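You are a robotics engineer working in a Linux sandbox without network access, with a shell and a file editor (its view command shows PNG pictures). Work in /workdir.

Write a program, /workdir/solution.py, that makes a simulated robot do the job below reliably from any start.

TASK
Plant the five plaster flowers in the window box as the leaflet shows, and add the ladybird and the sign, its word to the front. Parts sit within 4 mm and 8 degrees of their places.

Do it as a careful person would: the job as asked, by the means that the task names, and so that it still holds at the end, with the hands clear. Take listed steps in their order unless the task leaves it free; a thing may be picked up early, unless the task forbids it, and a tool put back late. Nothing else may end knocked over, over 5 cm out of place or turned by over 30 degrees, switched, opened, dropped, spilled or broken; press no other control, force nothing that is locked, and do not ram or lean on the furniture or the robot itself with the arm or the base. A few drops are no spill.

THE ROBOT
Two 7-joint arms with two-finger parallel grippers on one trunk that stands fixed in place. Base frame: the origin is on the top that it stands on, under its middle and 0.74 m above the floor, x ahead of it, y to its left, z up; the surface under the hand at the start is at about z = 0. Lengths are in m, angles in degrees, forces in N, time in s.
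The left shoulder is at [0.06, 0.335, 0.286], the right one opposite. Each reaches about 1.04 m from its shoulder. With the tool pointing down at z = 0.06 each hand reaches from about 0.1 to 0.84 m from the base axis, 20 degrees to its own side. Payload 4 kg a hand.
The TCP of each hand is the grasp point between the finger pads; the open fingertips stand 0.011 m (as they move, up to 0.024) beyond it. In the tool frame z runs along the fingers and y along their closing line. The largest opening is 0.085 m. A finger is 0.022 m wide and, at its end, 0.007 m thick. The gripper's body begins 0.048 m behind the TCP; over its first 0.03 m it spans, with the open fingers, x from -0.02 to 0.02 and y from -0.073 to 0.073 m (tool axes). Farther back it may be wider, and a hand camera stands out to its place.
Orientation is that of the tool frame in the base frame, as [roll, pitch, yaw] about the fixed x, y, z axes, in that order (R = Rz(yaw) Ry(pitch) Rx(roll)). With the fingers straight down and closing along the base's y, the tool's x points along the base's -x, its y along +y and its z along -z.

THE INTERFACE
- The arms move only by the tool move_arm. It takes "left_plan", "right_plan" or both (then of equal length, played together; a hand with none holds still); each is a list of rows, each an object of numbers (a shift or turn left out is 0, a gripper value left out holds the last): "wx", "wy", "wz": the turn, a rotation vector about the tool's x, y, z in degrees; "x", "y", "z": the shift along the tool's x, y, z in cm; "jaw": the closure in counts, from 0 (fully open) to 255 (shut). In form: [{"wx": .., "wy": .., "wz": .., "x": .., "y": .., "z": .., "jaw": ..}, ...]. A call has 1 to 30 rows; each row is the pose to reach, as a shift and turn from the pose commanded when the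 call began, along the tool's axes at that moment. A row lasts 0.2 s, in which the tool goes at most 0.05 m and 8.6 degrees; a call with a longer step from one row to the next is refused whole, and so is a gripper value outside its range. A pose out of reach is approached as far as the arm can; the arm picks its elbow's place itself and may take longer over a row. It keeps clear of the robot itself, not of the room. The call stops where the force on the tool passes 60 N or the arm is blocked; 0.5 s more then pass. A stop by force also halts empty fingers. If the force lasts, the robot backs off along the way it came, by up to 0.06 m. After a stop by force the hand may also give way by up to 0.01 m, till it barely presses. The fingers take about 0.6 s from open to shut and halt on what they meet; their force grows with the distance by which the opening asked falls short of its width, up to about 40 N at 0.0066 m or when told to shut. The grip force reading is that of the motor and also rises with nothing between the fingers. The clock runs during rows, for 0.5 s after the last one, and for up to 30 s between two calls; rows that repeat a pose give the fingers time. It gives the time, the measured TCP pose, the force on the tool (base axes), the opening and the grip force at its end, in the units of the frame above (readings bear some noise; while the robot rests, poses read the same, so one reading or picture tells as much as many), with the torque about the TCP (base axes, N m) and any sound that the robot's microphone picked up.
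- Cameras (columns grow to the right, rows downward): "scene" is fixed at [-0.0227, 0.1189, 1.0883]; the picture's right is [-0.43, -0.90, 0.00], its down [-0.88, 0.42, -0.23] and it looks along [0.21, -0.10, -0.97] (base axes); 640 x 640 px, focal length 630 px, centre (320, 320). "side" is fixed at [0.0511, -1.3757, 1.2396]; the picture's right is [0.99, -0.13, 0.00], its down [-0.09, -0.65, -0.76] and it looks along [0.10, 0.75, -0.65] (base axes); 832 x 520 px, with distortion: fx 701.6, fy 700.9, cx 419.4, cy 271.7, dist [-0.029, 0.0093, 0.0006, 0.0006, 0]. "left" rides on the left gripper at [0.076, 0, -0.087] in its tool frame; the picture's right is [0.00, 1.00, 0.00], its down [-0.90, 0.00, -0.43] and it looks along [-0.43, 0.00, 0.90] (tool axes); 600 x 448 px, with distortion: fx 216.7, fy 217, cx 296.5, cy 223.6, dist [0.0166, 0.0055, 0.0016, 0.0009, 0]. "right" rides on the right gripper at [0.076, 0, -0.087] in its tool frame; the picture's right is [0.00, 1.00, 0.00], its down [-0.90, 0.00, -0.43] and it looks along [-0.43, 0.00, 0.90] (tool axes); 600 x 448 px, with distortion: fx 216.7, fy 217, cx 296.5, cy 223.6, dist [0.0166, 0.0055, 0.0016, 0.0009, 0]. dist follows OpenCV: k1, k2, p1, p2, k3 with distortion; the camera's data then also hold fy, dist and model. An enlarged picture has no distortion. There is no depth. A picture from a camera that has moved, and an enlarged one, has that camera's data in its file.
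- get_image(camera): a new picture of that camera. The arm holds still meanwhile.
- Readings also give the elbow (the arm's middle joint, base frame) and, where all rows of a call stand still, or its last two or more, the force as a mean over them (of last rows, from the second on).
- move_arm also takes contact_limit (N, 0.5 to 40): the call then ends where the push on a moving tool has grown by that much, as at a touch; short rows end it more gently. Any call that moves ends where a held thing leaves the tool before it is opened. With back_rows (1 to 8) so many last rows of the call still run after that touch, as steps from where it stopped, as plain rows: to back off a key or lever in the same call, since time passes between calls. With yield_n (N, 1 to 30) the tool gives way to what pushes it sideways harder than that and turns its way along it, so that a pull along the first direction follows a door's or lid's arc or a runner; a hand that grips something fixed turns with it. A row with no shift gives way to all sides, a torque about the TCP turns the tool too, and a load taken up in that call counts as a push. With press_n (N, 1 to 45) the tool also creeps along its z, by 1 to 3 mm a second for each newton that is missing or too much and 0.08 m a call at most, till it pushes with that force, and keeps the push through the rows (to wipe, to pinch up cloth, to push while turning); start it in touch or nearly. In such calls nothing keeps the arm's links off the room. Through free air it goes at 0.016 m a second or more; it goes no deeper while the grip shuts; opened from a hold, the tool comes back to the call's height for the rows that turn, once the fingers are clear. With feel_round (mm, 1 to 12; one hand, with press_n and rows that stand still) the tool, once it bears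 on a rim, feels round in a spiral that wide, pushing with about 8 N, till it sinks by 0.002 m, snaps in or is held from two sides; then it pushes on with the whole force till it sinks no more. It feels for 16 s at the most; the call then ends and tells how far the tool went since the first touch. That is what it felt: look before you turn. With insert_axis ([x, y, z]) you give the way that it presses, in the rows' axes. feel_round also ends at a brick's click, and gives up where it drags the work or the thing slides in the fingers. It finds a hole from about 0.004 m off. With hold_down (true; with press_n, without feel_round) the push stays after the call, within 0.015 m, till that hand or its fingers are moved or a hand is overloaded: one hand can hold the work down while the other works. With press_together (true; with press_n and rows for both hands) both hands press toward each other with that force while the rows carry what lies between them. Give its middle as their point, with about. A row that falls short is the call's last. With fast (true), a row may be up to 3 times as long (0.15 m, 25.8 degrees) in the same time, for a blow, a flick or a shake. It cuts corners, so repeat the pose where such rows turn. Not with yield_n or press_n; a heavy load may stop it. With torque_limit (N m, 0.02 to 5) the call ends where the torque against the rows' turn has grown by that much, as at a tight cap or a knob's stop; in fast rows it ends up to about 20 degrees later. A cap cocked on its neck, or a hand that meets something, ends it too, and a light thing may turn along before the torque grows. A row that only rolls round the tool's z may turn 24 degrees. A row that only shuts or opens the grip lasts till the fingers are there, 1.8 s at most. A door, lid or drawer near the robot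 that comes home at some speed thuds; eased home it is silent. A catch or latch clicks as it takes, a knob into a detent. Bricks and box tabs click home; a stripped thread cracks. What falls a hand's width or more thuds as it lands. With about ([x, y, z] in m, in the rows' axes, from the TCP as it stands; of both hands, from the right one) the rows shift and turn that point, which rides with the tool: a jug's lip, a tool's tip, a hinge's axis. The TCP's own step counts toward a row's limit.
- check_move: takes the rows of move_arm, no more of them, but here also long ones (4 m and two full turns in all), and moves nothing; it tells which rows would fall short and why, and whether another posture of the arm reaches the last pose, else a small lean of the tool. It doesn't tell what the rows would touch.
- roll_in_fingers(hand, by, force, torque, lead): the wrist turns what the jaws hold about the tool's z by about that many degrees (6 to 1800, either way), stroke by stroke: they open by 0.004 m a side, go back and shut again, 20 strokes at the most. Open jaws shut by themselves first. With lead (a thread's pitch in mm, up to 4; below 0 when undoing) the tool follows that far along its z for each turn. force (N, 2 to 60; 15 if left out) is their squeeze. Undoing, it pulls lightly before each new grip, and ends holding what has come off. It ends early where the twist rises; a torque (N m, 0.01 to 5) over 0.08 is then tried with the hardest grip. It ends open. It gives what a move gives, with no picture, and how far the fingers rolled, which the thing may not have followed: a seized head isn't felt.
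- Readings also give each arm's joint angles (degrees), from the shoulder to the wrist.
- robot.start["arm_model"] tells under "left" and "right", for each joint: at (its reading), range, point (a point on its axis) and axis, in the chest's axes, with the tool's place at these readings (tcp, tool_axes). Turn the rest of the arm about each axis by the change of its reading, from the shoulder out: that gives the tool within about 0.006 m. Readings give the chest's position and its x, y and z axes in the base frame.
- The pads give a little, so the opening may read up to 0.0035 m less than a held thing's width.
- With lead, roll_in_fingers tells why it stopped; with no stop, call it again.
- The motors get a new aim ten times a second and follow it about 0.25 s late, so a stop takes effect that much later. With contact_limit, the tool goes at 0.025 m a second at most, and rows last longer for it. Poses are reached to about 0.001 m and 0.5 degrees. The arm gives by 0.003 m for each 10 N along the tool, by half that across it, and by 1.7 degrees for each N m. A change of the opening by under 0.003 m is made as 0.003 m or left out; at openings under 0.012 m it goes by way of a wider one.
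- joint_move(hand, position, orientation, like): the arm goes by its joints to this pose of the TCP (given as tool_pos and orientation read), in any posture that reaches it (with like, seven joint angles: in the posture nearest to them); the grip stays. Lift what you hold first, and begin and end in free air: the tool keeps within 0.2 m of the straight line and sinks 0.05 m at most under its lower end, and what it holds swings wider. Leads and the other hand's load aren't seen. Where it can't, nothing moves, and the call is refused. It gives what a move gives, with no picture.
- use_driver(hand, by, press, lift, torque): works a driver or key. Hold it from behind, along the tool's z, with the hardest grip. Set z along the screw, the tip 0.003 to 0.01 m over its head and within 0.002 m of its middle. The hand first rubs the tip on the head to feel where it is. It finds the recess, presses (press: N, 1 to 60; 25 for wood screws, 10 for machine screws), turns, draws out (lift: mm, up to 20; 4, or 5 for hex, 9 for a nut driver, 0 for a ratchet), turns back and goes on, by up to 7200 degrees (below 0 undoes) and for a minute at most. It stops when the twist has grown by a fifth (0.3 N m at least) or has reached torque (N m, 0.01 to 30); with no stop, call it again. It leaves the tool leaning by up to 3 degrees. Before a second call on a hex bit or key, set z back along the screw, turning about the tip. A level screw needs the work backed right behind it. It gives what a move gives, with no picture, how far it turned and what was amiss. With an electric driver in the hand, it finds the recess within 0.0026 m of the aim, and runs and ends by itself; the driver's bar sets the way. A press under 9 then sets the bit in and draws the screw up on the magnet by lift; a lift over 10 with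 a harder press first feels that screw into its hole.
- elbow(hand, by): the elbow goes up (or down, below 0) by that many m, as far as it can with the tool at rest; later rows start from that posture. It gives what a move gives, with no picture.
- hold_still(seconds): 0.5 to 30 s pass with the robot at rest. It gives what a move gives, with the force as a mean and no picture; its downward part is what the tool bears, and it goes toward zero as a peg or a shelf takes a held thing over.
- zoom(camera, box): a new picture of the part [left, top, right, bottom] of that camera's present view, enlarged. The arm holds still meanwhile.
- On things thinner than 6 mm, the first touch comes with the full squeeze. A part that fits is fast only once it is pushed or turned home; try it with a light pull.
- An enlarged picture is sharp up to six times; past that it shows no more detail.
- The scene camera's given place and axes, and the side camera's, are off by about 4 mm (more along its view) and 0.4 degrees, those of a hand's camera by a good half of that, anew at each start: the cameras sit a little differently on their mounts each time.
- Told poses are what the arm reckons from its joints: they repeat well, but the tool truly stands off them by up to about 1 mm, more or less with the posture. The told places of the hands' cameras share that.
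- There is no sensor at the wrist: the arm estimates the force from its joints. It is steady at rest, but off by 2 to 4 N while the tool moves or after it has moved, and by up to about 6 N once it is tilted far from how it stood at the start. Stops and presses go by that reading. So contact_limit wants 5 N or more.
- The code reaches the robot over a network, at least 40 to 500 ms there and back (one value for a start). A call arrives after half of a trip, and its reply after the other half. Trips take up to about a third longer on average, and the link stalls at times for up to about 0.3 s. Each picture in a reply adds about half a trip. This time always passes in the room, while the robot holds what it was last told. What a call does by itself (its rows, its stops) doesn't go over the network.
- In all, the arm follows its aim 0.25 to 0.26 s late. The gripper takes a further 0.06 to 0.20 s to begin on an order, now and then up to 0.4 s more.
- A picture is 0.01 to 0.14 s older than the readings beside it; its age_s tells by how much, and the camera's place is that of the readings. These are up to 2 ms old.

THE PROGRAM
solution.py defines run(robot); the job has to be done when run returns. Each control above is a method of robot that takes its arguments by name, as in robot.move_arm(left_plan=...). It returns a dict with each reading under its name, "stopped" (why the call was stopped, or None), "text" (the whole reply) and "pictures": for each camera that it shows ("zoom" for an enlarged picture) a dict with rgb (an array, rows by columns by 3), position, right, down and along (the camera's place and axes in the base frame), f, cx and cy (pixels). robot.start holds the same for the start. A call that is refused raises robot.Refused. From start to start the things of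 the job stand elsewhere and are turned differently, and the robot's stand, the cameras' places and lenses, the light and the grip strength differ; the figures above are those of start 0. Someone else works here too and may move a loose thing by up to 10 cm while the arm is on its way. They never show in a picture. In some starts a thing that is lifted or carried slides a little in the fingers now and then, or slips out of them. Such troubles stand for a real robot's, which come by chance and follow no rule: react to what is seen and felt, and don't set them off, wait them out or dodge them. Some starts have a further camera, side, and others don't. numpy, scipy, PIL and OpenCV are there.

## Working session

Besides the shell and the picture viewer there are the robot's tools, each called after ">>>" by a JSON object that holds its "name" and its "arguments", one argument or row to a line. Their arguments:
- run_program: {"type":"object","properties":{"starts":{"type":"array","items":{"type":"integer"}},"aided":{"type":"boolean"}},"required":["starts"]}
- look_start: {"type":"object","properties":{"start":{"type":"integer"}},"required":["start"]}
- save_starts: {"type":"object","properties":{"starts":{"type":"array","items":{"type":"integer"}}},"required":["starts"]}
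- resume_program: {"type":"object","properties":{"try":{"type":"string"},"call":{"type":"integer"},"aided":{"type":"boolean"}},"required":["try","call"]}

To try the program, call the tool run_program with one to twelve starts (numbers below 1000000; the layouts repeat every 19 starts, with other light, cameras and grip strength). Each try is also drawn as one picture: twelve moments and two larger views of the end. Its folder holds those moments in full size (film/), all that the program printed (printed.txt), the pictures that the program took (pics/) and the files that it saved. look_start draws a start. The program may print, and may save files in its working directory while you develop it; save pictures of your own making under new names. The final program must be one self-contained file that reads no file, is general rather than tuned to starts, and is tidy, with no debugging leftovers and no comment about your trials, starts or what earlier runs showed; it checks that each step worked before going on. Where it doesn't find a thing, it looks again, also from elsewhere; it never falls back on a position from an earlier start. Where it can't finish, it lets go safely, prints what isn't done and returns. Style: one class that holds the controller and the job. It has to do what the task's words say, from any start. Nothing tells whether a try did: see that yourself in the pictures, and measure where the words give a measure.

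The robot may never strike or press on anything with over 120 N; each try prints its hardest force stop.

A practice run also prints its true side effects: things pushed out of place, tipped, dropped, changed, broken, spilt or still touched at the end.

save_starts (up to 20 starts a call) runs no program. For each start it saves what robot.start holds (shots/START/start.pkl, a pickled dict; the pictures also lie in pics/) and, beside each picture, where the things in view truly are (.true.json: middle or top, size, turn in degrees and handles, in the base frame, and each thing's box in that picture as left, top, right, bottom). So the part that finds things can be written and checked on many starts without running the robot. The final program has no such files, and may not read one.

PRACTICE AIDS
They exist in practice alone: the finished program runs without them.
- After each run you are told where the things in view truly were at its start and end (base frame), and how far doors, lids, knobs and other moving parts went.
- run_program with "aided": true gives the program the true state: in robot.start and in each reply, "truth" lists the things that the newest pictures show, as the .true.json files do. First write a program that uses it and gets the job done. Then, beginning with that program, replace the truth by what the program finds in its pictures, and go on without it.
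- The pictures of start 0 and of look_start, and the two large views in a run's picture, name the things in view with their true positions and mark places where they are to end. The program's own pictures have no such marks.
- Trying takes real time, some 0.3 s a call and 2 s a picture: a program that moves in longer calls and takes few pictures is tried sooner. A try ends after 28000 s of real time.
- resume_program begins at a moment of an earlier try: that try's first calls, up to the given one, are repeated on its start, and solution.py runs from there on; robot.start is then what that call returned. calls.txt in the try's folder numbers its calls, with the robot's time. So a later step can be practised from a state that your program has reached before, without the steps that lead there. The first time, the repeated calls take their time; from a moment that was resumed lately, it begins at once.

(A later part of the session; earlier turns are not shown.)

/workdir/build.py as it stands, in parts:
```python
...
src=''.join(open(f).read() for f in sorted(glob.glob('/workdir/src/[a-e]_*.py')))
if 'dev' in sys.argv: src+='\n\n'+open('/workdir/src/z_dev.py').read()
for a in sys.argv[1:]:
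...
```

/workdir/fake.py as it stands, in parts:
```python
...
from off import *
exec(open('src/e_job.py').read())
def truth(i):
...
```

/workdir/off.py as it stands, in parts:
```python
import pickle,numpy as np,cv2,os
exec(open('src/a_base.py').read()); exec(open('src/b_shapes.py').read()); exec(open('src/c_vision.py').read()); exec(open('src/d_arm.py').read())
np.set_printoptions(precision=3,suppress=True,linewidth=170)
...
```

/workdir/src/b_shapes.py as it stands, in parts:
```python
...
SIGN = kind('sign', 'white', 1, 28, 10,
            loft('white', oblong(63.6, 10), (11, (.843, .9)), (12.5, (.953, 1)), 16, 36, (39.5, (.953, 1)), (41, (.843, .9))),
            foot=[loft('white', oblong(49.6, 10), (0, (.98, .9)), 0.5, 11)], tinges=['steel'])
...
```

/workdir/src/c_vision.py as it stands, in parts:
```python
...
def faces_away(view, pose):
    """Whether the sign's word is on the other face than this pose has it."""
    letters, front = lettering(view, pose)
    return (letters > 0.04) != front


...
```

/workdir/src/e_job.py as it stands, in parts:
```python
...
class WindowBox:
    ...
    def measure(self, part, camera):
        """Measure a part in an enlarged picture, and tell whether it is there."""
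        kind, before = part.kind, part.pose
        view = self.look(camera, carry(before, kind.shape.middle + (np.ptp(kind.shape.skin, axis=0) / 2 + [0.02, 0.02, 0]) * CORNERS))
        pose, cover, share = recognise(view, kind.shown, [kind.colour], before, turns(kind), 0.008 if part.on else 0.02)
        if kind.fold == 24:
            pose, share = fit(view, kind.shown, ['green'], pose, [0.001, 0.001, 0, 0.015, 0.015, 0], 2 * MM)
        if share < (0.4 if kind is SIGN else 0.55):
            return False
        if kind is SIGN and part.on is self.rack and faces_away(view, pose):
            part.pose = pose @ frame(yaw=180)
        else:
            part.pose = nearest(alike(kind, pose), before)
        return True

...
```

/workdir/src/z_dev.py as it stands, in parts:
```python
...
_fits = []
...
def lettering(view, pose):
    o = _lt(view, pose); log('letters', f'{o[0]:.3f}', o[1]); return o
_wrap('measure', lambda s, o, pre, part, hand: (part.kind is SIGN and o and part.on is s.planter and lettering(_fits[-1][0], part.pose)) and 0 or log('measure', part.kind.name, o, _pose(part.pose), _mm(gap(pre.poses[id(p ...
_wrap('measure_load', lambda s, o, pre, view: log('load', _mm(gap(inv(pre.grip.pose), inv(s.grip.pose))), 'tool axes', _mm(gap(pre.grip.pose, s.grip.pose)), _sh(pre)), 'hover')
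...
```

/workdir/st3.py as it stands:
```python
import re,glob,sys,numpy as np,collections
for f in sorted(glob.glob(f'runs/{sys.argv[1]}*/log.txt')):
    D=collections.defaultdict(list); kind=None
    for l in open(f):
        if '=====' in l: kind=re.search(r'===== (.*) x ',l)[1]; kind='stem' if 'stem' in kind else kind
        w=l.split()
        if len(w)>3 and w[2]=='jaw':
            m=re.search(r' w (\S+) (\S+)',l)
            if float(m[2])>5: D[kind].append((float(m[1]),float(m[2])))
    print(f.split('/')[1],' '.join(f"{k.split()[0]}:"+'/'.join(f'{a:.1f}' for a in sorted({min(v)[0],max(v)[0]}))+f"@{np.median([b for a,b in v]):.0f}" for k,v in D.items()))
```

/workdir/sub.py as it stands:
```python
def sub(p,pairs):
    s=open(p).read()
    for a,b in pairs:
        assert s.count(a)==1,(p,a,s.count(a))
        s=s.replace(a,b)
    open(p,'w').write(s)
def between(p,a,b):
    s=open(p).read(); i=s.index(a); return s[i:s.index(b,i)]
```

```bash
cd /workdir && python st1.py 024 | cut -c1-150; python st3.py 024; grep -h letters runs/024*/log.txt | awk '{printf "%s %s; ",$4,$5}'; echo; grep -h " place " runs/024*/log.txt | grep -o "\[[0-9., ]*\]$" | tr -d '[],' | awk '{print $1}' | sort -n | head -40 | tr '\n' ' '; echo; grep -h "stands" runs/024*/log.txt | grep -o "\[[0-9.]*" | tr -d '[' | sort -n | head | tr '\n' ' '
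```

```text
== ladybird misses 0 []
  load 12 med [ 0.1  0.2  0.   0.   0.  -0.2] sd [0.2 0.3 0.  0.  0.  0.2]
  lower 12 med [ 0.1 -0.6 -0.1  0.  -0.1 -0.1] sd [0.2 0.3 0.1 0.1 0.1 0.1]
  done 12 med [ 0.4 -0.5  0.1 -0.1  0.  -0.2] sd [0.2 0.4 0.2 0.  0.  0.2]
== sign misses 0 []
  load 12 med [ 0.2  0.4 -0.1  0.   0.2 -0.2] sd [0.4 0.4 0.  0.  0.  0.2]
  lower 12 med [ 0.1  0.2  1.   0.1  0.  -0.1] sd [0.3 0.2 0.4 0.1 0.1 0.1]
  done 12 med [ 0.2  0.1 -0.1  0.   0.   0. ] sd [0.4 0.2 0.1 0.  0.  0.4]
== stem misses 0 []
  load 60 med [ 0.1  0.4  0.   0.1 -0.1  0. ] sd [0.3 0.9 0.  0.3 0.1 0.4]
       024_start30:109 [ 0.9  1.3 -2.3  0.5 -0.  -0.2] [0.87, 0.88, 0.93, 0.85, 1.0]
       024_start33:110 [-0.2  0.7 -2.3  0.2 -0.3  0.3] [1.0, 1.0, 1.0, 1.0, 1.0]
  lower 60 med [ 0.1  0.1  0.   0.  -0.1  0.1] sd [0.4 0.3 0.3 0.1 0.1 0.1]
  done 60 med [ 0.   0.1 -0.1  0.   0.  -0.1] sd [0.3 0.3 0.4 0.1 0.1 1. ]
       024_start26:149 [ 0.2 -0.4 -0.2 -0.1  0.1 -3.5] 
== leaf pair misses 0 []
  load 59 med [0.  0.2 0.  0.  0.1 0. ] sd [0.3 0.3 0.  0.  0.  0.3]
       024_start20:344 [0.3 0.8 0.  0.1 0.3 6.7] [0.96, 0.96, 0.95, 0.97, 0.3]
       024_start21:229 [ -0.7   0.2  -0.    0.    0.1 -11.6] [0.93, 0.93, 0.93, 0.94, 0.93]
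       024_start22:244 [-0.6  0.4  0.   0.   0.3 -4.4] [0.88, 0.88, 0.87, 0.88, 0.88]
       024_start25:262 [-1.   0.6  4.6  0.   0.1 -4.7] [0.61, 0.94, 0.94, 0.95, 0.64]
       024_start26:242 [ 1.3 -0.   0.1  0.  -0.  -4.7] [0.94, 0.94, 0.94, 0.95, 0.94]
       024_start30:206 [-0.7  1.  -0.  -0.   0.1 -3.3] [0.9, 0.89, 0.89, 0.91, 0.91]
       024_start30:267 [  0.5   0.6   0.1  -0.1   0.2 -10.4] [0.6, 0.59, 0.73, 0.24, 0.23]
       024_start33:274 [ 0.6 -0.1  0.1  0.   0.1 -6.3] [0.97, 0.96, 0.97, 0.97, 0.96]
  lower 61 med [ 0.   0.  -0.3  0.   0.   0. ] sd [0.3 0.4 0.6 0.1 0.1 0.1]
  done 58 med [-0.1  0.3 -0.1  0.   0.   0. ] sd [0.7 0.6 0.4 0.1 0.1 0.3]
       024_start20:261 [-0.1  0.8 -0.5  0.2 -0.5  4.2] 
== head misses 0 []
  load 54 med [0.  0.2 0.  0.  0.1 0.1] sd [0.3 0.4 0.  0.  0.1 0.2]
       024_start19:366 [-1.   0.6  2.3  0.   0.4 -0.6] [0.71, 0.72, 0.81, 0.71, 0.71]
       024_start32:385 [ 1.5 -0.1 -2.5 -0.  -0.3 -2.7] [0.57, 0.78, 0.76, 0.76, 0.58]
  lower 54 med [ 0.1  0.2 -0.1  0.  -0.1  0. ] sd [0.6 0.8 0.4 0.1 0.1 0.1]
  done 53 med [-0.3  0.3  0.   0.   0.   0. ] sd [0.9 1.  0.3 0.3 0.3 0.3]
       024_start29:301 [ 0.3  2.5 -0.4 -0.2 -0.1  0.4] 
024_start19 ladybird:31.2@23 sign:63.6@23 stem:10.1@25 leaf:20.7@22 yellow:38.2@23 pink:38.2@22 purple:41.7@23 blue:38.6@22 red:38.6@18
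024_start20 ladybird:30.7@19 sign:63.5@19 stem:9.9@19 leaf:20.8/52.4@18 yellow:38.4@18 pink:38.4@18 purple:41.5@19 blue:39.1@18
024_start21 ladybird:30.7@21 sign:63.7@21 stem:9.9@29 leaf:20.8/55.9@21 yellow:38.5@21 pink:38.5@21 purple:41.6@21 blue:38.7@25 red:38.7@21
024_start22 ladybird:30.4@17 sign:63.6@17 stem:10.1@18 leaf:20.8@17 yellow:38.4@17 pink:38.4@18 purple:41.6@17 blue:39.3@17 red:40.3@19
024_start23 ladybird:30.8@21 sign:63.5@21 stem:10.1@28 leaf:20.9/56.0@20 yellow:38.3@19 pink:38.3@20 purple:40.9@18 blue:38.9@20 red:38.9@17
024_start25 ladybird:30.7@17 sign:63.6@18 stem:10.0@20 leaf:20.7@18 yellow:38.5@18 pink:38.5@18 purple:41.4@18 blue:39.6@18 red:38.9@18
024_start26 ladybird:30.7@17 sign:63.7@17 stem:9.9@23 leaf:20.8@17 yellow:38.4@18 pink:38.4@20 purple:40.6@17 blue:39.0@17 red:38.7@20
024_start29 ladybird:30.9@25 sign:63.6@25 stem:10.1@28 leaf:20.8@25 yellow:38.4@24 pink:38.4@25 purple:41.6@25 blue:39.7@25 red:38.9@21
024_start30 ladybird:30.7@26 sign:63.7@26 stem:9.9@30 leaf:20.8/56.0@26 yellow:38.4@26 pink:38.4@26 purple:41.9@26 blue:38.7@26 red:38.7@22
024_start31 ladybird:30.1@18 sign:63.5@19 stem:9.9@24 leaf:20.8/56.4@18 yellow:38.4@19 pink:38.4@18 purple:41.8@18 blue:38.7@22 red:38.7@18
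024_start32 ladybird:30.9@19 sign:63.6@18 stem:9.9@19 leaf:20.7@18 yellow:38.4@18 pink:38.4@18 purple:41.7@18 blue:39.3@18 red:38.7@18
024_start33 ladybird:30.7@21 sign:63.5@21 stem:10.0@23 leaf:20.5/20.8@21
0.000 False; 0.000 False; 0.000 False; 0.000 False; 0.000 False; 0.000 False; 0.000 False; 0.000 False; 0.000 False; 0.000 False; 0.000 False; 0.000 False; 0.000 False; 0.000 False; 0.000 False; 0.000 False; 0.000 False; 0.000 False; 0.000 False; 0.000 False; 0.000 False; 0.000 False; 0.212 True; 0.211 True; 
0.34 0.34 0.34 0.34 0.35 0.35 0.35 0.36 0.36 0.36 0.37 0.37 0.37 0.39 0.7 0.71 0.72 0.72 0.72 0.74 0.74 0.74 0.75 0.76 0.77 0.78 0.79 0.81 0.82 0.82 0.82 0.82 0.82 0.84 0.84 0.84 0.84 0.84 0.84 0.84 
0.47 0.49 0.52 0.53 0.54 0.54 0.55 0.56 0.56 0.56 
```

```bash
cd /workdir && python - <<'E'
from sub import *
sub('src/e_job.py',[("if kind is SIGN and part.on is self.rack and faces_away(view, pose):","if kind is SIGN and faces_away(view, pose):")])
sub('src/c_vision.py',[("(letters > 0.04)","(letters > 0.08)")])
sub('src/z_dev.py',[("(part.kind is SIGN and o and part.on is s.planter and lettering(_fits[-1][0], part.pose)) and 0 or ","")])
E
python build.py dev
```

```text
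1506 lines
```

>>> {"name": "run_program", "arguments": {
  "starts": [38,39,41,42,43,46,47,52,53,54,55,56]
}}

```text
start 38: the program ran to its end; ended at 712 s after 378 calls; force stops 0; side effects: none; picture: runs/025_start38/film.png
truly, at the start (base frame, m): plaster planter middle [0.319, -0.056, 0.023], turned -85.0 degrees; short stem middle [0.373, 0.19, 0.052], turned -87.0 degrees; leaf pair middle [0.351, 0.306, 0.007], turned -163.0 degrees; yellow daisy head middle [0.477, -0.196, 0.011], turned -93.0 degrees; medium stem middle [0.469, 0.16, 0.065], turned -87.0 degrees; leaf pair middle [0.204, 0.143, 0.007], turned 6.0 degrees; purple bud head middle [0.543, -0.322, 0.012], turned 13.0 degrees; long stem middle [0.466, 0.23, 0.078], turned -87.0 degrees; leaf pair middle [0.088, 0.124, 0.007], turned -165.0 degrees; red rose head middle [0.143, -0.409, 0.012], turned -28.0 degrees; medium stem middle [0.416, 0.227, 0.065], turned -87.0 degrees; leaf pair middle [0.433, -0.261, 0.007], turned 177.0 degrees; blue star flower head middle [0.137, -0.161, 0.011], turned 169.0 degrees; short stem middle [0.419, 0.157, 0.052], turned -87.0 degrees; leaf pair middle [0.263, -0.299, 0.007], turned -90.0 degrees; pink daisy head middle [0.442, -0.317, 0.011], turned 15.0 degrees
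truly, at the end (base frame, m): plaster planter middle [0.319, -0.056, 0.023], turned -85.0 degrees; short stem middle [0.353, -0.174, 0.06], turned -116.0 degrees; leaf pair middle [0.352, -0.174, 0.075], turned 131.0 degrees; yellow daisy head middle [0.33, 0.065, 0.104], turned -25.0 degrees; medium stem middle [0.336, 0.006, 0.073], turned -101.0 degrees; leaf pair middle [0.335, 0.006, 0.075], turned -49.0 degrees; purple bud head middle [0.335, 0.008, 0.131], turned -84.0 degrees; long stem middle [0.341, -0.054, 0.086], turned -130.0 degrees; leaf pair middle [0.347, -0.113, 0.075], turned 130.0 degrees; red rose head middle [0.343, -0.052, 0.157], turned -84.0 degrees; medium stem middle [0.347, -0.114, 0.073], turned -101.0 degrees; leaf pair middle [0.331, 0.065, 0.075], turned -49.0 degrees; blue star flower head middle [0.347, -0.115, 0.13], turned -156.0 degrees; leaf pair middle [0.341, -0.054, 0.075], turned 131.0 degrees; pink daisy head middle [0.353, -0.173, 0.104], turned 96.0 degrees; little sign middle [0.278, -0.001, 0.051], turned -85.0 degrees
378 712s The window box is planted.

start 39: the program ran to its end; ended at 789 s after 409 calls; force stops 0; side effects: none; picture: runs/025_start39/film.png
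truly, at the start (base frame, m): plaster planter middle [0.304, -0.02, 0.023], turned -89.0 degrees; short stem middle [0.273, 0.264, 0.052], turned -68.0 degrees; leaf pair middle [0.085, -0.03, 0.007], turned 112.0 degrees; yellow daisy head middle [0.173, -0.073, 0.011], turned -116.0 degrees; medium stem middle [0.374, 0.267, 0.065], turned -68.0 degrees; leaf pair middle [0.011, -0.094, 0.007], turned 46.0 degrees; purple bud head middle [0.192, -0.219, 0.012], turned -124.0 degrees; long stem middle [0.349, 0.332, 0.078], turned -68.0 degrees; leaf pair middle [0.422, 0.102, 0.007], turned 150.0 degrees; red rose head middle [0.171, -0.409, 0.012], turned 110.0 degrees; medium stem middle [0.302, 0.313, 0.065], turned -68.0 degrees; leaf pair middle [0.41, -0.16, 0.007], turned 91.0 degrees; blue star flower head middle [0.237, -0.312, 0.011], turned -164.0 degrees; short stem middle [0.328, 0.248, 0.052], turned -68.0 degrees; leaf pair middle [0.078, 0.118, 0.007], turned -27.0 degrees; pink daisy head middle [0.282, -0.234, 0.011], turned -168.0 degrees
truly, at the end (base frame, m): plaster planter middle [0.304, -0.02, 0.023], turned -89.0 degrees; short stem middle [0.329, -0.139, 0.06], turned 168.0 degrees; leaf pair middle [0.329, -0.14, 0.075], turned 126.0 degrees; yellow daisy head middle [0.323, 0.1, 0.104], turned -149.0 degrees; medium stem middle [0.325, 0.041, 0.073], turned -134.0 degrees; leaf pair middle [0.324, 0.1, 0.075], turned 128.0 degrees; purple bud head middle [0.324, 0.043, 0.131], turned -90.0 degrees; long stem middle [0.326, -0.019, 0.086], turned -74.0 degrees; leaf pair middle [0.325, -0.019, 0.075], turned 126.0 degrees; red rose head middle [0.328, -0.019, 0.157], turned -89.0 degrees; medium stem middle [0.327, -0.079,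 0.073], turned -148.0 degrees; leaf pair middle [0.327, -0.079, 0.075], turned 126.0 degrees; blue star flower head middle [0.328, -0.081, 0.13], turned -161.0 degrees; short stem middle [0.323, 0.1, 0.06], turned -89.0 degrees; leaf pair middle [0.324, 0.041, 0.075], turned -54.0 degrees; pink daisy head middle [0.329, -0.139, 0.104], turned -149.0 degrees
88 192s long stem: the fingers did not get hold of it
277 559s leaf pair: the fingers did not get hold of it
281 567s leaf pair: it is not where it was
408 789s The window box is planted.

start 41: the program ran to its end; ended at 757 s after 374 calls; force stops 0; side effects: none; picture: runs/025_start41/film.png
truly, at the start (base frame, m): plaster planter middle [0.356, -0.084, 0.023], turned -91.0 degrees; short stem middle [0.22, 0.225, 0.052], turned -112.0 degrees; leaf pair middle [0.465, -0.18, 0.007], turned 45.0 degrees; yellow daisy head middle [0.241, -0.237, 0.011], turned 173.0 degrees; medium stem middle [0.296, 0.158, 0.065], turned -112.0 degrees; leaf pair middle [0.474, -0.081, 0.007], turned -98.0 degrees; purple bud head middle [0.512, -0.363, 0.012], turned -32.0 degrees; long stem middle [0.322, 0.223, 0.078], turned -112.0 degrees; leaf pair middle [0.162, -0.095, 0.007], turned -88.0 degrees; red rose head middle [0.153, -0.276, 0.012], turned 155.0 degrees; medium stem middle [0.275, 0.241, 0.065], turned -112.0 degrees; leaf pair middle [0.229, 0.024, 0.007], turned 168.0 degrees; blue star flower head middle [0.243, -0.307, 0.011], turned 105.0 degrees; short stem middle [0.249, 0.176, 0.052], turned -112.0 degrees; leaf pair middle [0.38, -0.452, 0.007], turned -165.0 degrees; pink daisy head middle [0.146, -0.169, 0.011], turned 123.0 degrees
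truly, at the end (base frame, m): plaster planter middle [0.356, -0.084, 0.023], turned -91.0 degrees; short stem middle [0.376, -0.204, 0.06], turned 149.0 degrees; leaf pair middle [0.376, -0.145, 0.075], turned 124.0 degrees; yellow daisy head middle [0.38, 0.036, 0.104], turned -151.0 degrees; medium stem middle [0.379, -0.024, 0.073], turned -180.0 degrees; leaf pair middle [0.376, -0.204, 0.075], turned -56.0 degrees; purple bud head middle [0.377, -0.022, 0.131], turned -91.0 degrees; long stem middle [0.378, -0.084, 0.086], turned -90.0 degrees; leaf pair middle [0.378, -0.084, 0.075], turned -56.0 degrees; red rose head middle [0.38, -0.083, 0.157], turned -91.0 degrees; medium stem middle [0.377, -0.145, 0.073], turned 149.0 degrees; leaf pair middle [0.379, -0.024, 0.075], turned 124.0 degrees; blue star flower head middle [0.375, -0.146, 0.13], turned 125.0 degrees; short stem middle [0.38, 0.036, 0.06], turned -62.0 degrees; leaf pair middle [0.38, 0.036, 0.075], turned -56.0 degrees; pink daisy head middle [0.376, -0.205, 0.104], turned 149.0 degrees
373 757s The window box is planted.

start 42: the program ran to its end; ended at 891 s after 376 calls; force stops 0; side effects: none; picture: runs/025_start42/film.png
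truly, at the start (base frame, m): plaster planter middle [0.375, 0.032, 0.023], turned -95.0 degrees; short stem middle [0.353, 0.336, 0.052], turned -76.0 degrees; leaf pair middle [0.071, 0.203, 0.007], turned 119.0 degrees; yellow daisy head middle [0.23, -0.214, 0.011], turned -69.0 degrees; medium stem middle [0.454, 0.326, 0.065], turned -76.0 degrees; leaf pair middle [0.478, 0.134, 0.007], turned 104.0 degrees; purple bud head middle [0.449, -0.351, 0.012], turned 143.0 degrees; long stem middle [0.436, 0.394, 0.078], turned -76.0 degrees; leaf pair middle [0.215, 0.298, 0.007], turned -174.0 degrees; red rose head middle [0.402, -0.17, 0.012], turned 124.0 degrees; medium stem middle [0.388, 0.382, 0.065], turned -76.0 degrees; leaf pair middle [0.178, -0.315, 0.007], turned 146.0 degrees; blue star flower head middle [0.52, -0.24, 0.011], turned -76.0 degrees; short stem middle [0.405, 0.314, 0.052], turned -76.0 degrees; leaf pair middle [0.439, -0.258, 0.007], turned -43.0 degrees; pink daisy head middle [0.148, 0.009, 0.011], turned -54.0 degrees
truly, at the end (base frame, m): plaster planter middle [0.376, 0.032, 0.023], turned -95.0 degrees; short stem middle [0.388, -0.09, 0.06], turned -171.0 degrees; leaf pair middle [0.402, 0.089, 0.075], turned -60.0 degrees; yellow daisy head middle [0.407, 0.149, 0.104], turned -35.0 degrees; medium stem middle [0.402, 0.09, 0.073], turned -65.0 degrees; leaf pair middle [0.388, -0.09, 0.075], turned -60.0 degrees; purple bud head middle [0.402, 0.092, 0.131], turned -94.0 degrees; long stem middle [0.397, 0.03, 0.086], turned -171.0 degrees; leaf pair middle [0.407, 0.149, 0.075], turned -60.0 degrees; red rose head middle [0.4, 0.031, 0.157], turned -94.0 degrees; medium stem middle [0.393, -0.03, 0.073], turned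 -125.0 degrees; leaf pair middle [0.393, -0.03, 0.075], turned -61.0 degrees; blue star flower head middle [0.395, -0.03, 0.13], turned -95.0 degrees; short stem middle [0.407, 0.15, 0.06], turned -78.0 degrees; leaf pair middle [0.398, 0.03, 0.075], turned -60.0 degrees; pink daisy head middle [0.388, -0.09, 0.104], turned 25.0 degrees
376 890s The window box is planted.

start 43: the program ran to its end; ended at 759 s after 378 calls; force stops 0; side effects: none; picture: runs/025_start43/film.png
truly, at the start (base frame, m): plaster planter middle [0.242, 0.005, 0.023], turned -88.0 degrees; short stem middle [0.234, 0.281, 0.052], turned -79.0 degrees; leaf pair middle [-0.026, 0.167, 0.007], turned -93.0 degrees; yellow daisy head middle [0.141, -0.204, 0.011], turned 104.0 degrees; medium stem middle [0.334, 0.265, 0.065], turned -79.0 degrees; leaf pair middle [0.383, 0.121, 0.007], turned 8.0 degrees; purple bud head middle [0.371, -0.007, 0.012], turned -142.0 degrees; long stem middle [0.32, 0.334, 0.078], turned -79.0 degrees; leaf pair middle [0.044, -0.219, 0.007], turned -172.0 degrees; red rose head middle [0.32, -0.413, 0.012], turned 133.0 degrees; medium stem middle [0.271, 0.324, 0.065], turned -79.0 degrees; leaf pair middle [0.376, -0.287, 0.007], turned -42.0 degrees; blue star flower head middle [0.04, -0.126, 0.011], turned -133.0 degrees; short stem middle [0.285, 0.256, 0.052], turned -79.0 degrees; leaf pair middle [0.383, -0.133, 0.007], turned 139.0 degrees; pink daisy head middle [0.256, -0.331, 0.011], turned -168.0 degrees
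truly, at the end (base frame, m): plaster planter middle [0.242, 0.005, 0.023], turned -88.0 degrees; short stem middle [0.269, -0.114, 0.06], turned 169.0 degrees; leaf pair middle [0.259, 0.126, 0.075], turned -53.0 degrees; yellow daisy head middle [0.259, 0.125, 0.104], turned 153.0 degrees; medium stem middle [0.261, 0.066, 0.073], turned -162.0 degrees; leaf pair middle [0.261, 0.066, 0.075], turned -53.0 degrees; purple bud head middle [0.261, 0.068, 0.131], turned -88.0 degrees; long stem middle [0.263, 0.006, 0.086], turned -86.0 degrees; leaf pair middle [0.269, -0.114, 0.075], turned -52.0 degrees; red rose head middle [0.265, 0.008, 0.157], turned -87.0 degrees; medium stem middle [0.266, -0.054, 0.073], turned -103.0 degrees; leaf pair middle [0.263, 0.006, 0.075], turned -52.0 degrees; blue star flower head middle [0.268, -0.054, 0.13], turned -88.0 degrees; short stem middle [0.259, 0.126, 0.06], turned 3.0 degrees; leaf pair middle [0.267, -0.054, 0.075], turned -53.0 degrees; pink daisy head middle [0.269, -0.113, 0.104], turned 153.0 degrees
378 759s The window box is planted.

start 46: the program ran to its end; ended at 724 s after 379 calls; force stops 0; side effects: none; picture: runs/025_start46/film.png
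truly, at the start (base frame, m): plaster planter middle [0.315, -0.052, 0.023], turned -91.0 degrees; short stem middle [0.297, 0.209, 0.052], turned -96.0 degrees; leaf pair middle [0.127, 0.064, 0.007], turned 130.0 degrees; yellow daisy head middle [0.263, -0.381, 0.011], turned 14.0 degrees; medium stem middle [0.387, 0.164, 0.065], turned -96.0 degrees; leaf pair middle [0.089, -0.09, 0.007], turned 88.0 degrees; purple bud head middle [0.185, -0.395, 0.012], turned 37.0 degrees; long stem middle [0.395, 0.233, 0.078], turned -96.0 degrees; leaf pair middle [0.44, -0.07, 0.007], turned -135.0 degrees; red rose head middle [0.346, -0.427, 0.012], turned -125.0 degrees; medium stem middle [0.345, 0.239, 0.065], turned -96.0 degrees; leaf pair middle [0.309, -0.277, 0.007], turned -173.0 degrees; blue star flower head middle [0.415, -0.276, 0.011], turned -119.0 degrees; short stem middle [0.338, 0.169, 0.052], turned -96.0 degrees; leaf pair middle [0.207, -0.207, 0.007], turned -49.0 degrees; pink daisy head middle [0.472, -0.362, 0.011], turned 116.0 degrees
truly, at the end (base frame, m): plaster planter middle [0.315, -0.052, 0.023], turned -91.0 degrees; short stem middle [0.335, -0.172, 0.06], turned -138.0 degrees; leaf pair middle [0.335, -0.172, 0.075], turned 125.0 degrees; yellow daisy head middle [0.34, 0.068, 0.104], turned 29.0 degrees; leaf pair middle [0.336, -0.112, 0.075], turned 123.0 degrees; purple bud head middle [0.338, 0.01, 0.131], turned -91.0 degrees; long stem middle [0.337, -0.052, 0.086], turned -169.0 degrees; leaf pair middle [0.338, -0.053, 0.075], turned -56.0 degrees; red rose head middle [0.34, -0.051, 0.157], turned -92.0 degrees; medium stem middle [0.336, -0.112, 0.073], turned -136.0 degrees; leaf pair middle [0.339, 0.008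, 0.075], turned 124.0 degrees; blue star flower head middle [0.338, -0.112, 0.13], turned -91.0 degrees; short stem middle [0.34, 0.068, 0.06], turned -123.0 degrees; leaf pair middle [0.34, 0.068, 0.075], turned -57.0 degrees; pink daisy head middle [0.335, -0.172, 0.104], turned 149.0 degrees; little sign middle [0.281, 0.008, 0.051], turned -92.0 degrees
241 464s leaf pair: it has to come in otherwise than was thought
378 724s The window box is planted.

start 47: the program ran to its end; ended at 885 s after 397 calls; force stops 0; side effects: none; picture: runs/025_start47/film.png
truly, at the start (base frame, m): plaster planter middle [0.299, 0.092, 0.023], turned -88.0 degrees; short stem middle [0.306, 0.352, 0.052], turned -77.0 degrees; leaf pair middle [0.168, 0.298, 0.007], turned -103.0 degrees; yellow daisy head middle [0.256, -0.107, 0.011], turned -67.0 degrees; medium stem middle [0.407, 0.339, 0.065], turned -77.0 degrees; leaf pair middle [0.421, 0.144, 0.007], turned -172.0 degrees; purple bud head middle [0.392, -0.275, 0.012], turned -126.0 degrees; long stem middle [0.391, 0.407, 0.078], turned -77.0 degrees; leaf pair middle [0.302, -0.178, 0.007], turned 39.0 degrees; red rose head middle [0.133, 0.007, 0.012], turned -65.0 degrees; medium stem middle [0.342, 0.396, 0.065], turned -77.0 degrees; leaf pair middle [0.147, 0.126, 0.007], turned -121.0 degrees; blue star flower head middle [0.375, -0.192, 0.011], turned 172.0 degrees; short stem middle [0.358, 0.328, 0.052], turned -77.0 degrees; leaf pair middle [0.112, -0.131, 0.007], turned 104.0 degrees; pink daisy head middle [0.417, -0.019, 0.011], turned 118.0 degrees
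truly, at the end (base frame, m): plaster planter middle [0.299, 0.092, 0.023], turned -88.0 degrees; short stem middle [0.324, -0.028, 0.06], turned -100.0 degrees; leaf pair middle [0.324, -0.027, 0.075], turned 127.0 degrees; yellow daisy head middle [0.317, 0.212, 0.104], turned -29.0 degrees; medium stem middle [0.319, 0.152, 0.073], turned -133.0 degrees; leaf pair middle [0.318, 0.213, 0.075], turned -54.0 degrees; purple bud head middle [0.319, 0.154, 0.131], turned -89.0 degrees; long stem middle [0.321, 0.092, 0.086], turned -89.0 degrees; leaf pair middle [0.32, 0.152, 0.075], turned 127.0 degrees; red rose head middle [0.323, 0.093, 0.157], turned -88.0 degrees; medium stem middle [0.322, 0.032, 0.073], turned -164.0 degrees; leaf pair middle [0.322, 0.033, 0.075], turned 127.0 degrees; blue star flower head middle [0.323, 0.031, 0.13], turned -160.0 degrees; short stem middle [0.318, 0.213, 0.06], turned -103.0 degrees; leaf pair middle [0.321, 0.092, 0.075], turned 126.0 degrees; pink daisy head middle [0.324, -0.028, 0.104], turned 152.0 degrees
49 120s ladybird: the fingers did not get hold of it
53 128s ladybird: it is not where it was
265 594s leaf pair: it has to come in otherwise than was thought
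397 885s The window box is planted.

start 52: the program ran to its end; ended at 806 s after 399 calls; force stops 0; side effects: none; picture: runs/025_start52/film.png
truly, at the start (base frame, m): plaster planter middle [0.294, 0.152, 0.023], turned -87.0 degrees; short stem middle [0.289, 0.505, 0.052], turned -116.0 degrees; leaf pair middle [0.051, 0.459, 0.007], turned 165.0 degrees; yellow daisy head middle [0.066, 0.136, 0.011], turned -48.0 degrees; medium stem middle [0.359, 0.431, 0.065], turned -116.0 degrees; leaf pair middle [0.076, -0.068, 0.007], turned 132.0 degrees; purple bud head middle [0.422, 0.081, 0.012], turned -83.0 degrees; long stem middle [0.39, 0.494, 0.078], turned -116.0 degrees; leaf pair middle [0.174, 0.299, 0.007], turned -63.0 degrees; red rose head middle [0.429, 0.014, 0.012], turned 44.0 degrees; medium stem middle [0.345, 0.516, 0.065], turned -116.0 degrees; leaf pair middle [0.404, 0.228, 0.007], turned -65.0 degrees; blue star flower head middle [0.123, 0.015, 0.011], turned -146.0 degrees; short stem middle [0.314, 0.453, 0.052], turned -116.0 degrees; leaf pair middle [0.421, -0.077, 0.007], turned 150.0 degrees; pink daisy head middle [0.042, 0.226, 0.011], turned 140.0 degrees
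truly, at the end (base frame, m): plaster planter middle [0.294, 0.152, 0.023], turned -87.0 degrees; short stem middle [0.309, 0.273, 0.06], turned -131.0 degrees; leaf pair middle [0.408, 0.043, 0.007], turned -149.0 degrees; yellow daisy head middle [0.31, 0.273, 0.104], turned -147.0 degrees; medium stem middle [0.313, 0.213, 0.073], turned 169.0 degrees; leaf pair middle [0.319, 0.093, 0.075], turned 128.0 degrees; purple bud head middle [0.311, 0.214, 0.131], turned -87.0 degrees; long stem middle [0.315, 0.153, 0.086], turned -131.0 degrees; leaf pair middle [0.309, 0.273, 0.075], turned -58.0 degrees; red rose head middle [0.317, 0.155, 0.157], turned -87.0 degrees; medium stem middle [0.319, 0.093, 0.073], turned 154.0 degrees; leaf pair middle [0.313, 0.213, 0.075], turned 128.0 degrees; blue star flower head middle [0.317, 0.092, 0.13], turned 128.0 degrees; short stem middle [0.323, 0.033, 0.06], turned -131.0 degrees; leaf pair middle [0.316, 0.153, 0.075], turned 128.0 degrees; pink daisy head middle [0.042, 0.226, 0.011], turned 140.0 degrees
298 614s leaf pair: it has left the fingers
300 614s leaf pair: it is out of reach
300 614s leaf pair: it is out of reach
300 614s leaf pair: it is out of reach
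300 614s leaf pair: it is out of reach
300 614s leaf pair: it is out of reach
300 614s leaf pair: it is out of reach
300 614s leaf pair: it is out of reach
333 680s purple bud: the fingers did not get hold of it
337 687s purple bud: it is not where it was
399 806s Not in place: leaf pair, pink daisy

start 53: the program ran to its end; ended at 719 s after 382 calls; force stops 0; side effects: none; picture: runs/025_start53/film.png
truly, at the start (base frame, m): plaster planter middle [0.353, 0.074, 0.023], turned 96.0 degrees; short stem middle [0.335, 0.408, 0.052], turned -100.0 degrees; leaf pair middle [0.086, 0.122, 0.007], turned -142.0 degrees; yellow daisy head middle [0.234, -0.249, 0.011], turned 76.0 degrees; medium stem middle [0.423, 0.357, 0.065], turned -100.0 degrees; leaf pair middle [0.199, 0.231, 0.007], turned -161.0 degrees; purple bud head middle [0.602, -0.12, 0.012], turned -154.0 degrees; long stem middle [0.435, 0.426, 0.078], turned -100.0 degrees; leaf pair middle [0.228, 0.109, 0.007], turned 110.0 degrees; red rose head middle [0.365, -0.239, 0.012], turned 34.0 degrees; medium stem middle [0.386, 0.435, 0.065], turned -100.0 degrees; leaf pair middle [0.481, -0.122, 0.007], turned 89.0 degrees; blue star flower head middle [0.116, -0.125, 0.011], turned -32.0 degrees; short stem middle [0.374, 0.366, 0.052], turned -100.0 degrees; leaf pair middle [0.137, -0.028, 0.007], turned 144.0 degrees; pink daisy head middle [0.535, -0.175, 0.011], turned 76.0 degrees
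truly, at the end (base frame, m): plaster planter middle [0.353, 0.074, 0.023], turned 96.0 degrees; short stem middle [0.318, 0.191, 0.06], turned -174.0 degrees; leaf pair middle [0.345, -0.047, 0.075], turned -49.0 degrees; yellow daisy head middle [0.344, -0.048, 0.104], turned 36.0 degrees; medium stem middle [0.338, 0.012, 0.073], turned -128.0 degrees; leaf pair middle [0.325, 0.131, 0.075], turned 131.0 degrees; purple bud head middle [0.339, 0.01, 0.131], turned 96.0 degrees; long stem middle [0.331, 0.071, 0.086], turned 156.0 degrees; leaf pair middle [0.318, 0.191, 0.075], turned 131.0 degrees; red rose head middle [0.329, 0.07, 0.157], turned 96.0 degrees; medium stem middle [0.325, 0.131, 0.073], turned 156.0 degrees; leaf pair middle [0.33, 0.072, 0.075], turned -53.0 degrees; blue star flower head middle [0.324, 0.133, 0.13], turned 25.0 degrees; short stem middle [0.345, -0.048, 0.06], turned -144.0 degrees; leaf pair middle [0.338, 0.012, 0.075], turned 131.0 degrees; pink daisy head middle [0.318, 0.191, 0.104], turned 96.0 degrees
382 719s The window box is planted.

start 54: the program ran to its end; ended at 784 s after 372 calls; force stops 0; side effects: none; picture: runs/025_start54/film.png
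truly, at the start (base frame, m): plaster planter middle [0.355, -0.009, 0.023], turned -92.0 degrees; short stem middle [0.286, 0.265, 0.052], turned -83.0 degrees; leaf pair middle [0.221, -0.031, 0.007], turned -39.0 degrees; yellow daisy head middle [0.346, -0.221, 0.011], turned -116.0 degrees; medium stem middle [0.384, 0.243, 0.065], turned -83.0 degrees; leaf pair middle [0.468, 0.156, 0.007], turned 59.0 degrees; purple bud head middle [0.297, -0.416, 0.012], turned 153.0 degrees; long stem middle [0.375, 0.312, 0.078], turned -83.0 degrees; leaf pair middle [0.452, -0.031, 0.007], turned -67.0 degrees; red rose head middle [0.035, -0.11, 0.012], turned 100.0 degrees; medium stem middle [0.326, 0.306, 0.065], turned -83.0 degrees; leaf pair middle [0.223, 0.111, 0.007], turned -51.0 degrees; blue star flower head middle [0.437, -0.306, 0.011], turned -167.0 degrees; short stem middle [0.335, 0.236, 0.052], turned -83.0 degrees; leaf pair middle [0.106, -0.008, 0.007], turned -72.0 degrees; pink daisy head middle [0.17, -0.182, 0.011], turned -110.0 degrees
truly, at the end (base frame, m): plaster planter middle [0.355, -0.009, 0.023], turned -92.0 degrees; short stem middle [0.373, -0.13, 0.06], turned -167.0 degrees; leaf pair middle [0.377, -0.009, 0.075], turned -57.0 degrees; yellow daisy head middle [0.381, 0.11, 0.104], turned -92.0 degrees; medium stem middle [0.379, 0.05, 0.073], turned -76.0 degrees; leaf pair middle [0.375, -0.069, 0.075], turned 123.0 degrees; purple bud head middle [0.378, 0.052, 0.131], turned -91.0 degrees; long stem middle [0.377, -0.01, 0.086], turned -108.0 degrees; leaf pair middle [0.373, -0.129, 0.075], turned 123.0 degrees; red rose head middle [0.379, -0.009, 0.157], turned -92.0 degrees; medium stem middle [0.375, -0.07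, 0.073], turned -106.0 degrees; leaf pair middle [0.379, 0.05, 0.075], turned -57.0 degrees; blue star flower head middle [0.377, -0.07, 0.13], turned -92.0 degrees; short stem middle [0.381, 0.11, 0.06], turned -123.0 degrees; leaf pair middle [0.381, 0.11, 0.075], turned -58.0 degrees; pink daisy head middle [0.373, -0.13, 0.104], turned -92.0 degrees
372 784s The window box is planted.

start 55: the program ran to its end; ended at 898 s after 412 calls; force stops 0; side effects: none; picture: runs/025_start55/film.png
truly, at the start (base frame, m): plaster planter middle [0.312, 0.053, 0.023], turned 93.0 degrees; short stem middle [0.39, 0.315, 0.052], turned -99.0 degrees; leaf pair middle [0.087, 0.199, 0.007], turned 174.0 degrees; yellow daisy head middle [0.458, 0.048, 0.011], turned 118.0 degrees; medium stem middle [0.478, 0.264, 0.065], turned -99.0 degrees; leaf pair middle [0.199, 0.256, 0.007], turned -169.0 degrees; purple bud head middle [0.245, -0.141, 0.012], turned 15.0 degrees; long stem middle [0.489, 0.334, 0.078], turned -99.0 degrees; leaf pair middle [0.407, -0.269, 0.007], turned 50.0 degrees; red rose head middle [0.266, -0.324, 0.012], turned -117.0 degrees; medium stem middle [0.44, 0.342, 0.065], turned -99.0 degrees; leaf pair middle [0.472, -0.043, 0.007], turned -102.0 degrees; blue star flower head middle [0.189, 0.135, 0.011], turned 85.0 degrees; short stem middle [0.428, 0.273, 0.052], turned -99.0 degrees; leaf pair middle [0.097, 0.036, 0.007], turned 97.0 degrees; pink daisy head middle [0.492, -0.208, 0.011], turned -123.0 degrees
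truly, at the end (base frame, m): plaster planter middle [0.312, 0.053, 0.023], turned 93.0 degrees; short stem middle [0.285, 0.172, 0.06], turned -103.0 degrees; leaf pair middle [0.288, 0.112, 0.075], turned -53.0 degrees; yellow daisy head middle [0.296, -0.068, 0.104], turned -148.0 degrees; medium stem middle [0.292, -0.008, 0.073], turned -120.0 degrees; leaf pair middle [0.292, -0.007, 0.075], turned 128.0 degrees; purple bud head middle [0.293, -0.009, 0.131], turned 92.0 degrees; long stem middle [0.29, 0.052, 0.086], turned -176.0 degrees; leaf pair middle [0.29, 0.052, 0.075], turned 128.0 degrees; red rose head middle [0.288, 0.05, 0.157], turned 93.0 degrees; medium stem middle [0.287, 0.112, 0.073], turned -90.0 degrees; leaf pair middle [0.296, -0.068, 0.075], turned -53.0 degrees; blue star flower head middle [0.287, 0.114, 0.13], turned 21.0 degrees; short stem middle [0.295, -0.068, 0.06], turned -147.0 degrees; leaf pair middle [0.052, -0.032, 0.007], turned 89.0 degrees; pink daisy head middle [0.492, -0.208, 0.011], turned -123.0 degrees
266 585s leaf pair: the fingers did not get hold of it
272 604s leaf pair: it is not where it was
285 626s leaf pair: the fingers did not get hold of it
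294 641s leaf pair: the fingers did not get hold of it
296 643s leaf pair: it lies otherwise than was thought
305 658s leaf pair: the fingers did not get hold of it
316 685s leaf pair: the fingers did not get hold of it
327 712s leaf pair: the fingers did not get hold of it
412 898s Not in place: leaf pair, pink daisy

start 56: the program ran to its end; ended at 876 s after 422 calls; force stops 0; side effects: none; picture: runs/025_start56/film.png
truly, at the start (base frame, m): plaster planter middle [0.35, 0.048, 0.023], turned -92.0 degrees; short stem middle [0.318, 0.331, 0.052], turned -66.0 degrees; leaf pair middle [0.121, 0.184, 0.007], turned 170.0 degrees; yellow daisy head middle [0.218, -0.13, 0.011], turned 158.0 degrees; medium stem middle [0.419, 0.337, 0.065], turned -66.0 degrees; leaf pair middle [0.16, -0.069, 0.007], turned -171.0 degrees; purple bud head middle [0.464, -0.134, 0.012], turned 54.0 degrees; long stem middle [0.391, 0.401, 0.078], turned -66.0 degrees; leaf pair middle [0.374, -0.153, 0.007], turned 108.0 degrees; red rose head middle [0.437, -0.296, 0.012], turned -122.0 degrees; medium stem middle [0.345, 0.381, 0.065], turned -66.0 degrees; leaf pair middle [0.374, -0.321, 0.007], turned 86.0 degrees; blue star flower head middle [0.121, -0.23, 0.011], turned 27.0 degrees; short stem middle [0.373, 0.317, 0.052], turned -66.0 degrees; leaf pair middle [0.238, -0.023, 0.007], turned -119.0 degrees; pink daisy head middle [0.227, 0.113, 0.011], turned 63.0 degrees
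truly, at the end (base frame, m): plaster planter middle [0.35, 0.048, 0.023], turned -92.0 degrees; short stem middle [0.367, -0.072, 0.06], turned -108.0 degrees; leaf pair middle [0.37, -0.013, 0.075], turned 122.0 degrees; yellow daisy head middle [0.377, 0.167, 0.104], turned -92.0 degrees; medium stem middle [0.37, -0.012, 0.073], turned -106.0 degrees; leaf pair middle [0.374, 0.108, 0.075], turned -57.0 degrees; purple bud head middle [0.374, 0.109, 0.131], turned -95.0 degrees; long stem middle [0.372, 0.047, 0.086], turned -168.0 degrees; leaf pair middle [0.372, 0.048, 0.075], turned 123.0 degrees; red rose head middle [0.374, 0.048, 0.157], turned -92.0 degrees; medium stem middle [0.375, 0.107, 0.073], turned -136.0 degrees; leaf pair middle [0.378, 0.167, 0.075], turned 122.0 degrees; blue star flower head middle [0.368, -0.012, 0.13], turned 52.0 degrees; short stem middle [0.378, 0.167, 0.06], turned -106.0 degrees; leaf pair middle [0.368, -0.072, 0.075], turned -57.0 degrees; pink daisy head middle [0.367, -0.072, 0.104], turned -33.0 degrees
44 108s ladybird: the fingers did not get hold of it
48 123s ladybird: it is not where it was
84 193s sign: it lies otherwise than was thought
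106 233s long stem: it lies otherwise than was thought
127 273s medium stem: it lies otherwise than was thought
130 278s medium stem: it lies otherwise than was thought
170 354s short stem: it lies otherwise than was thought
194 396s short stem: it lies otherwise than was thought
309 631s leaf pair: it has to come in otherwise than was thought
422 876s The window box is planted.
```

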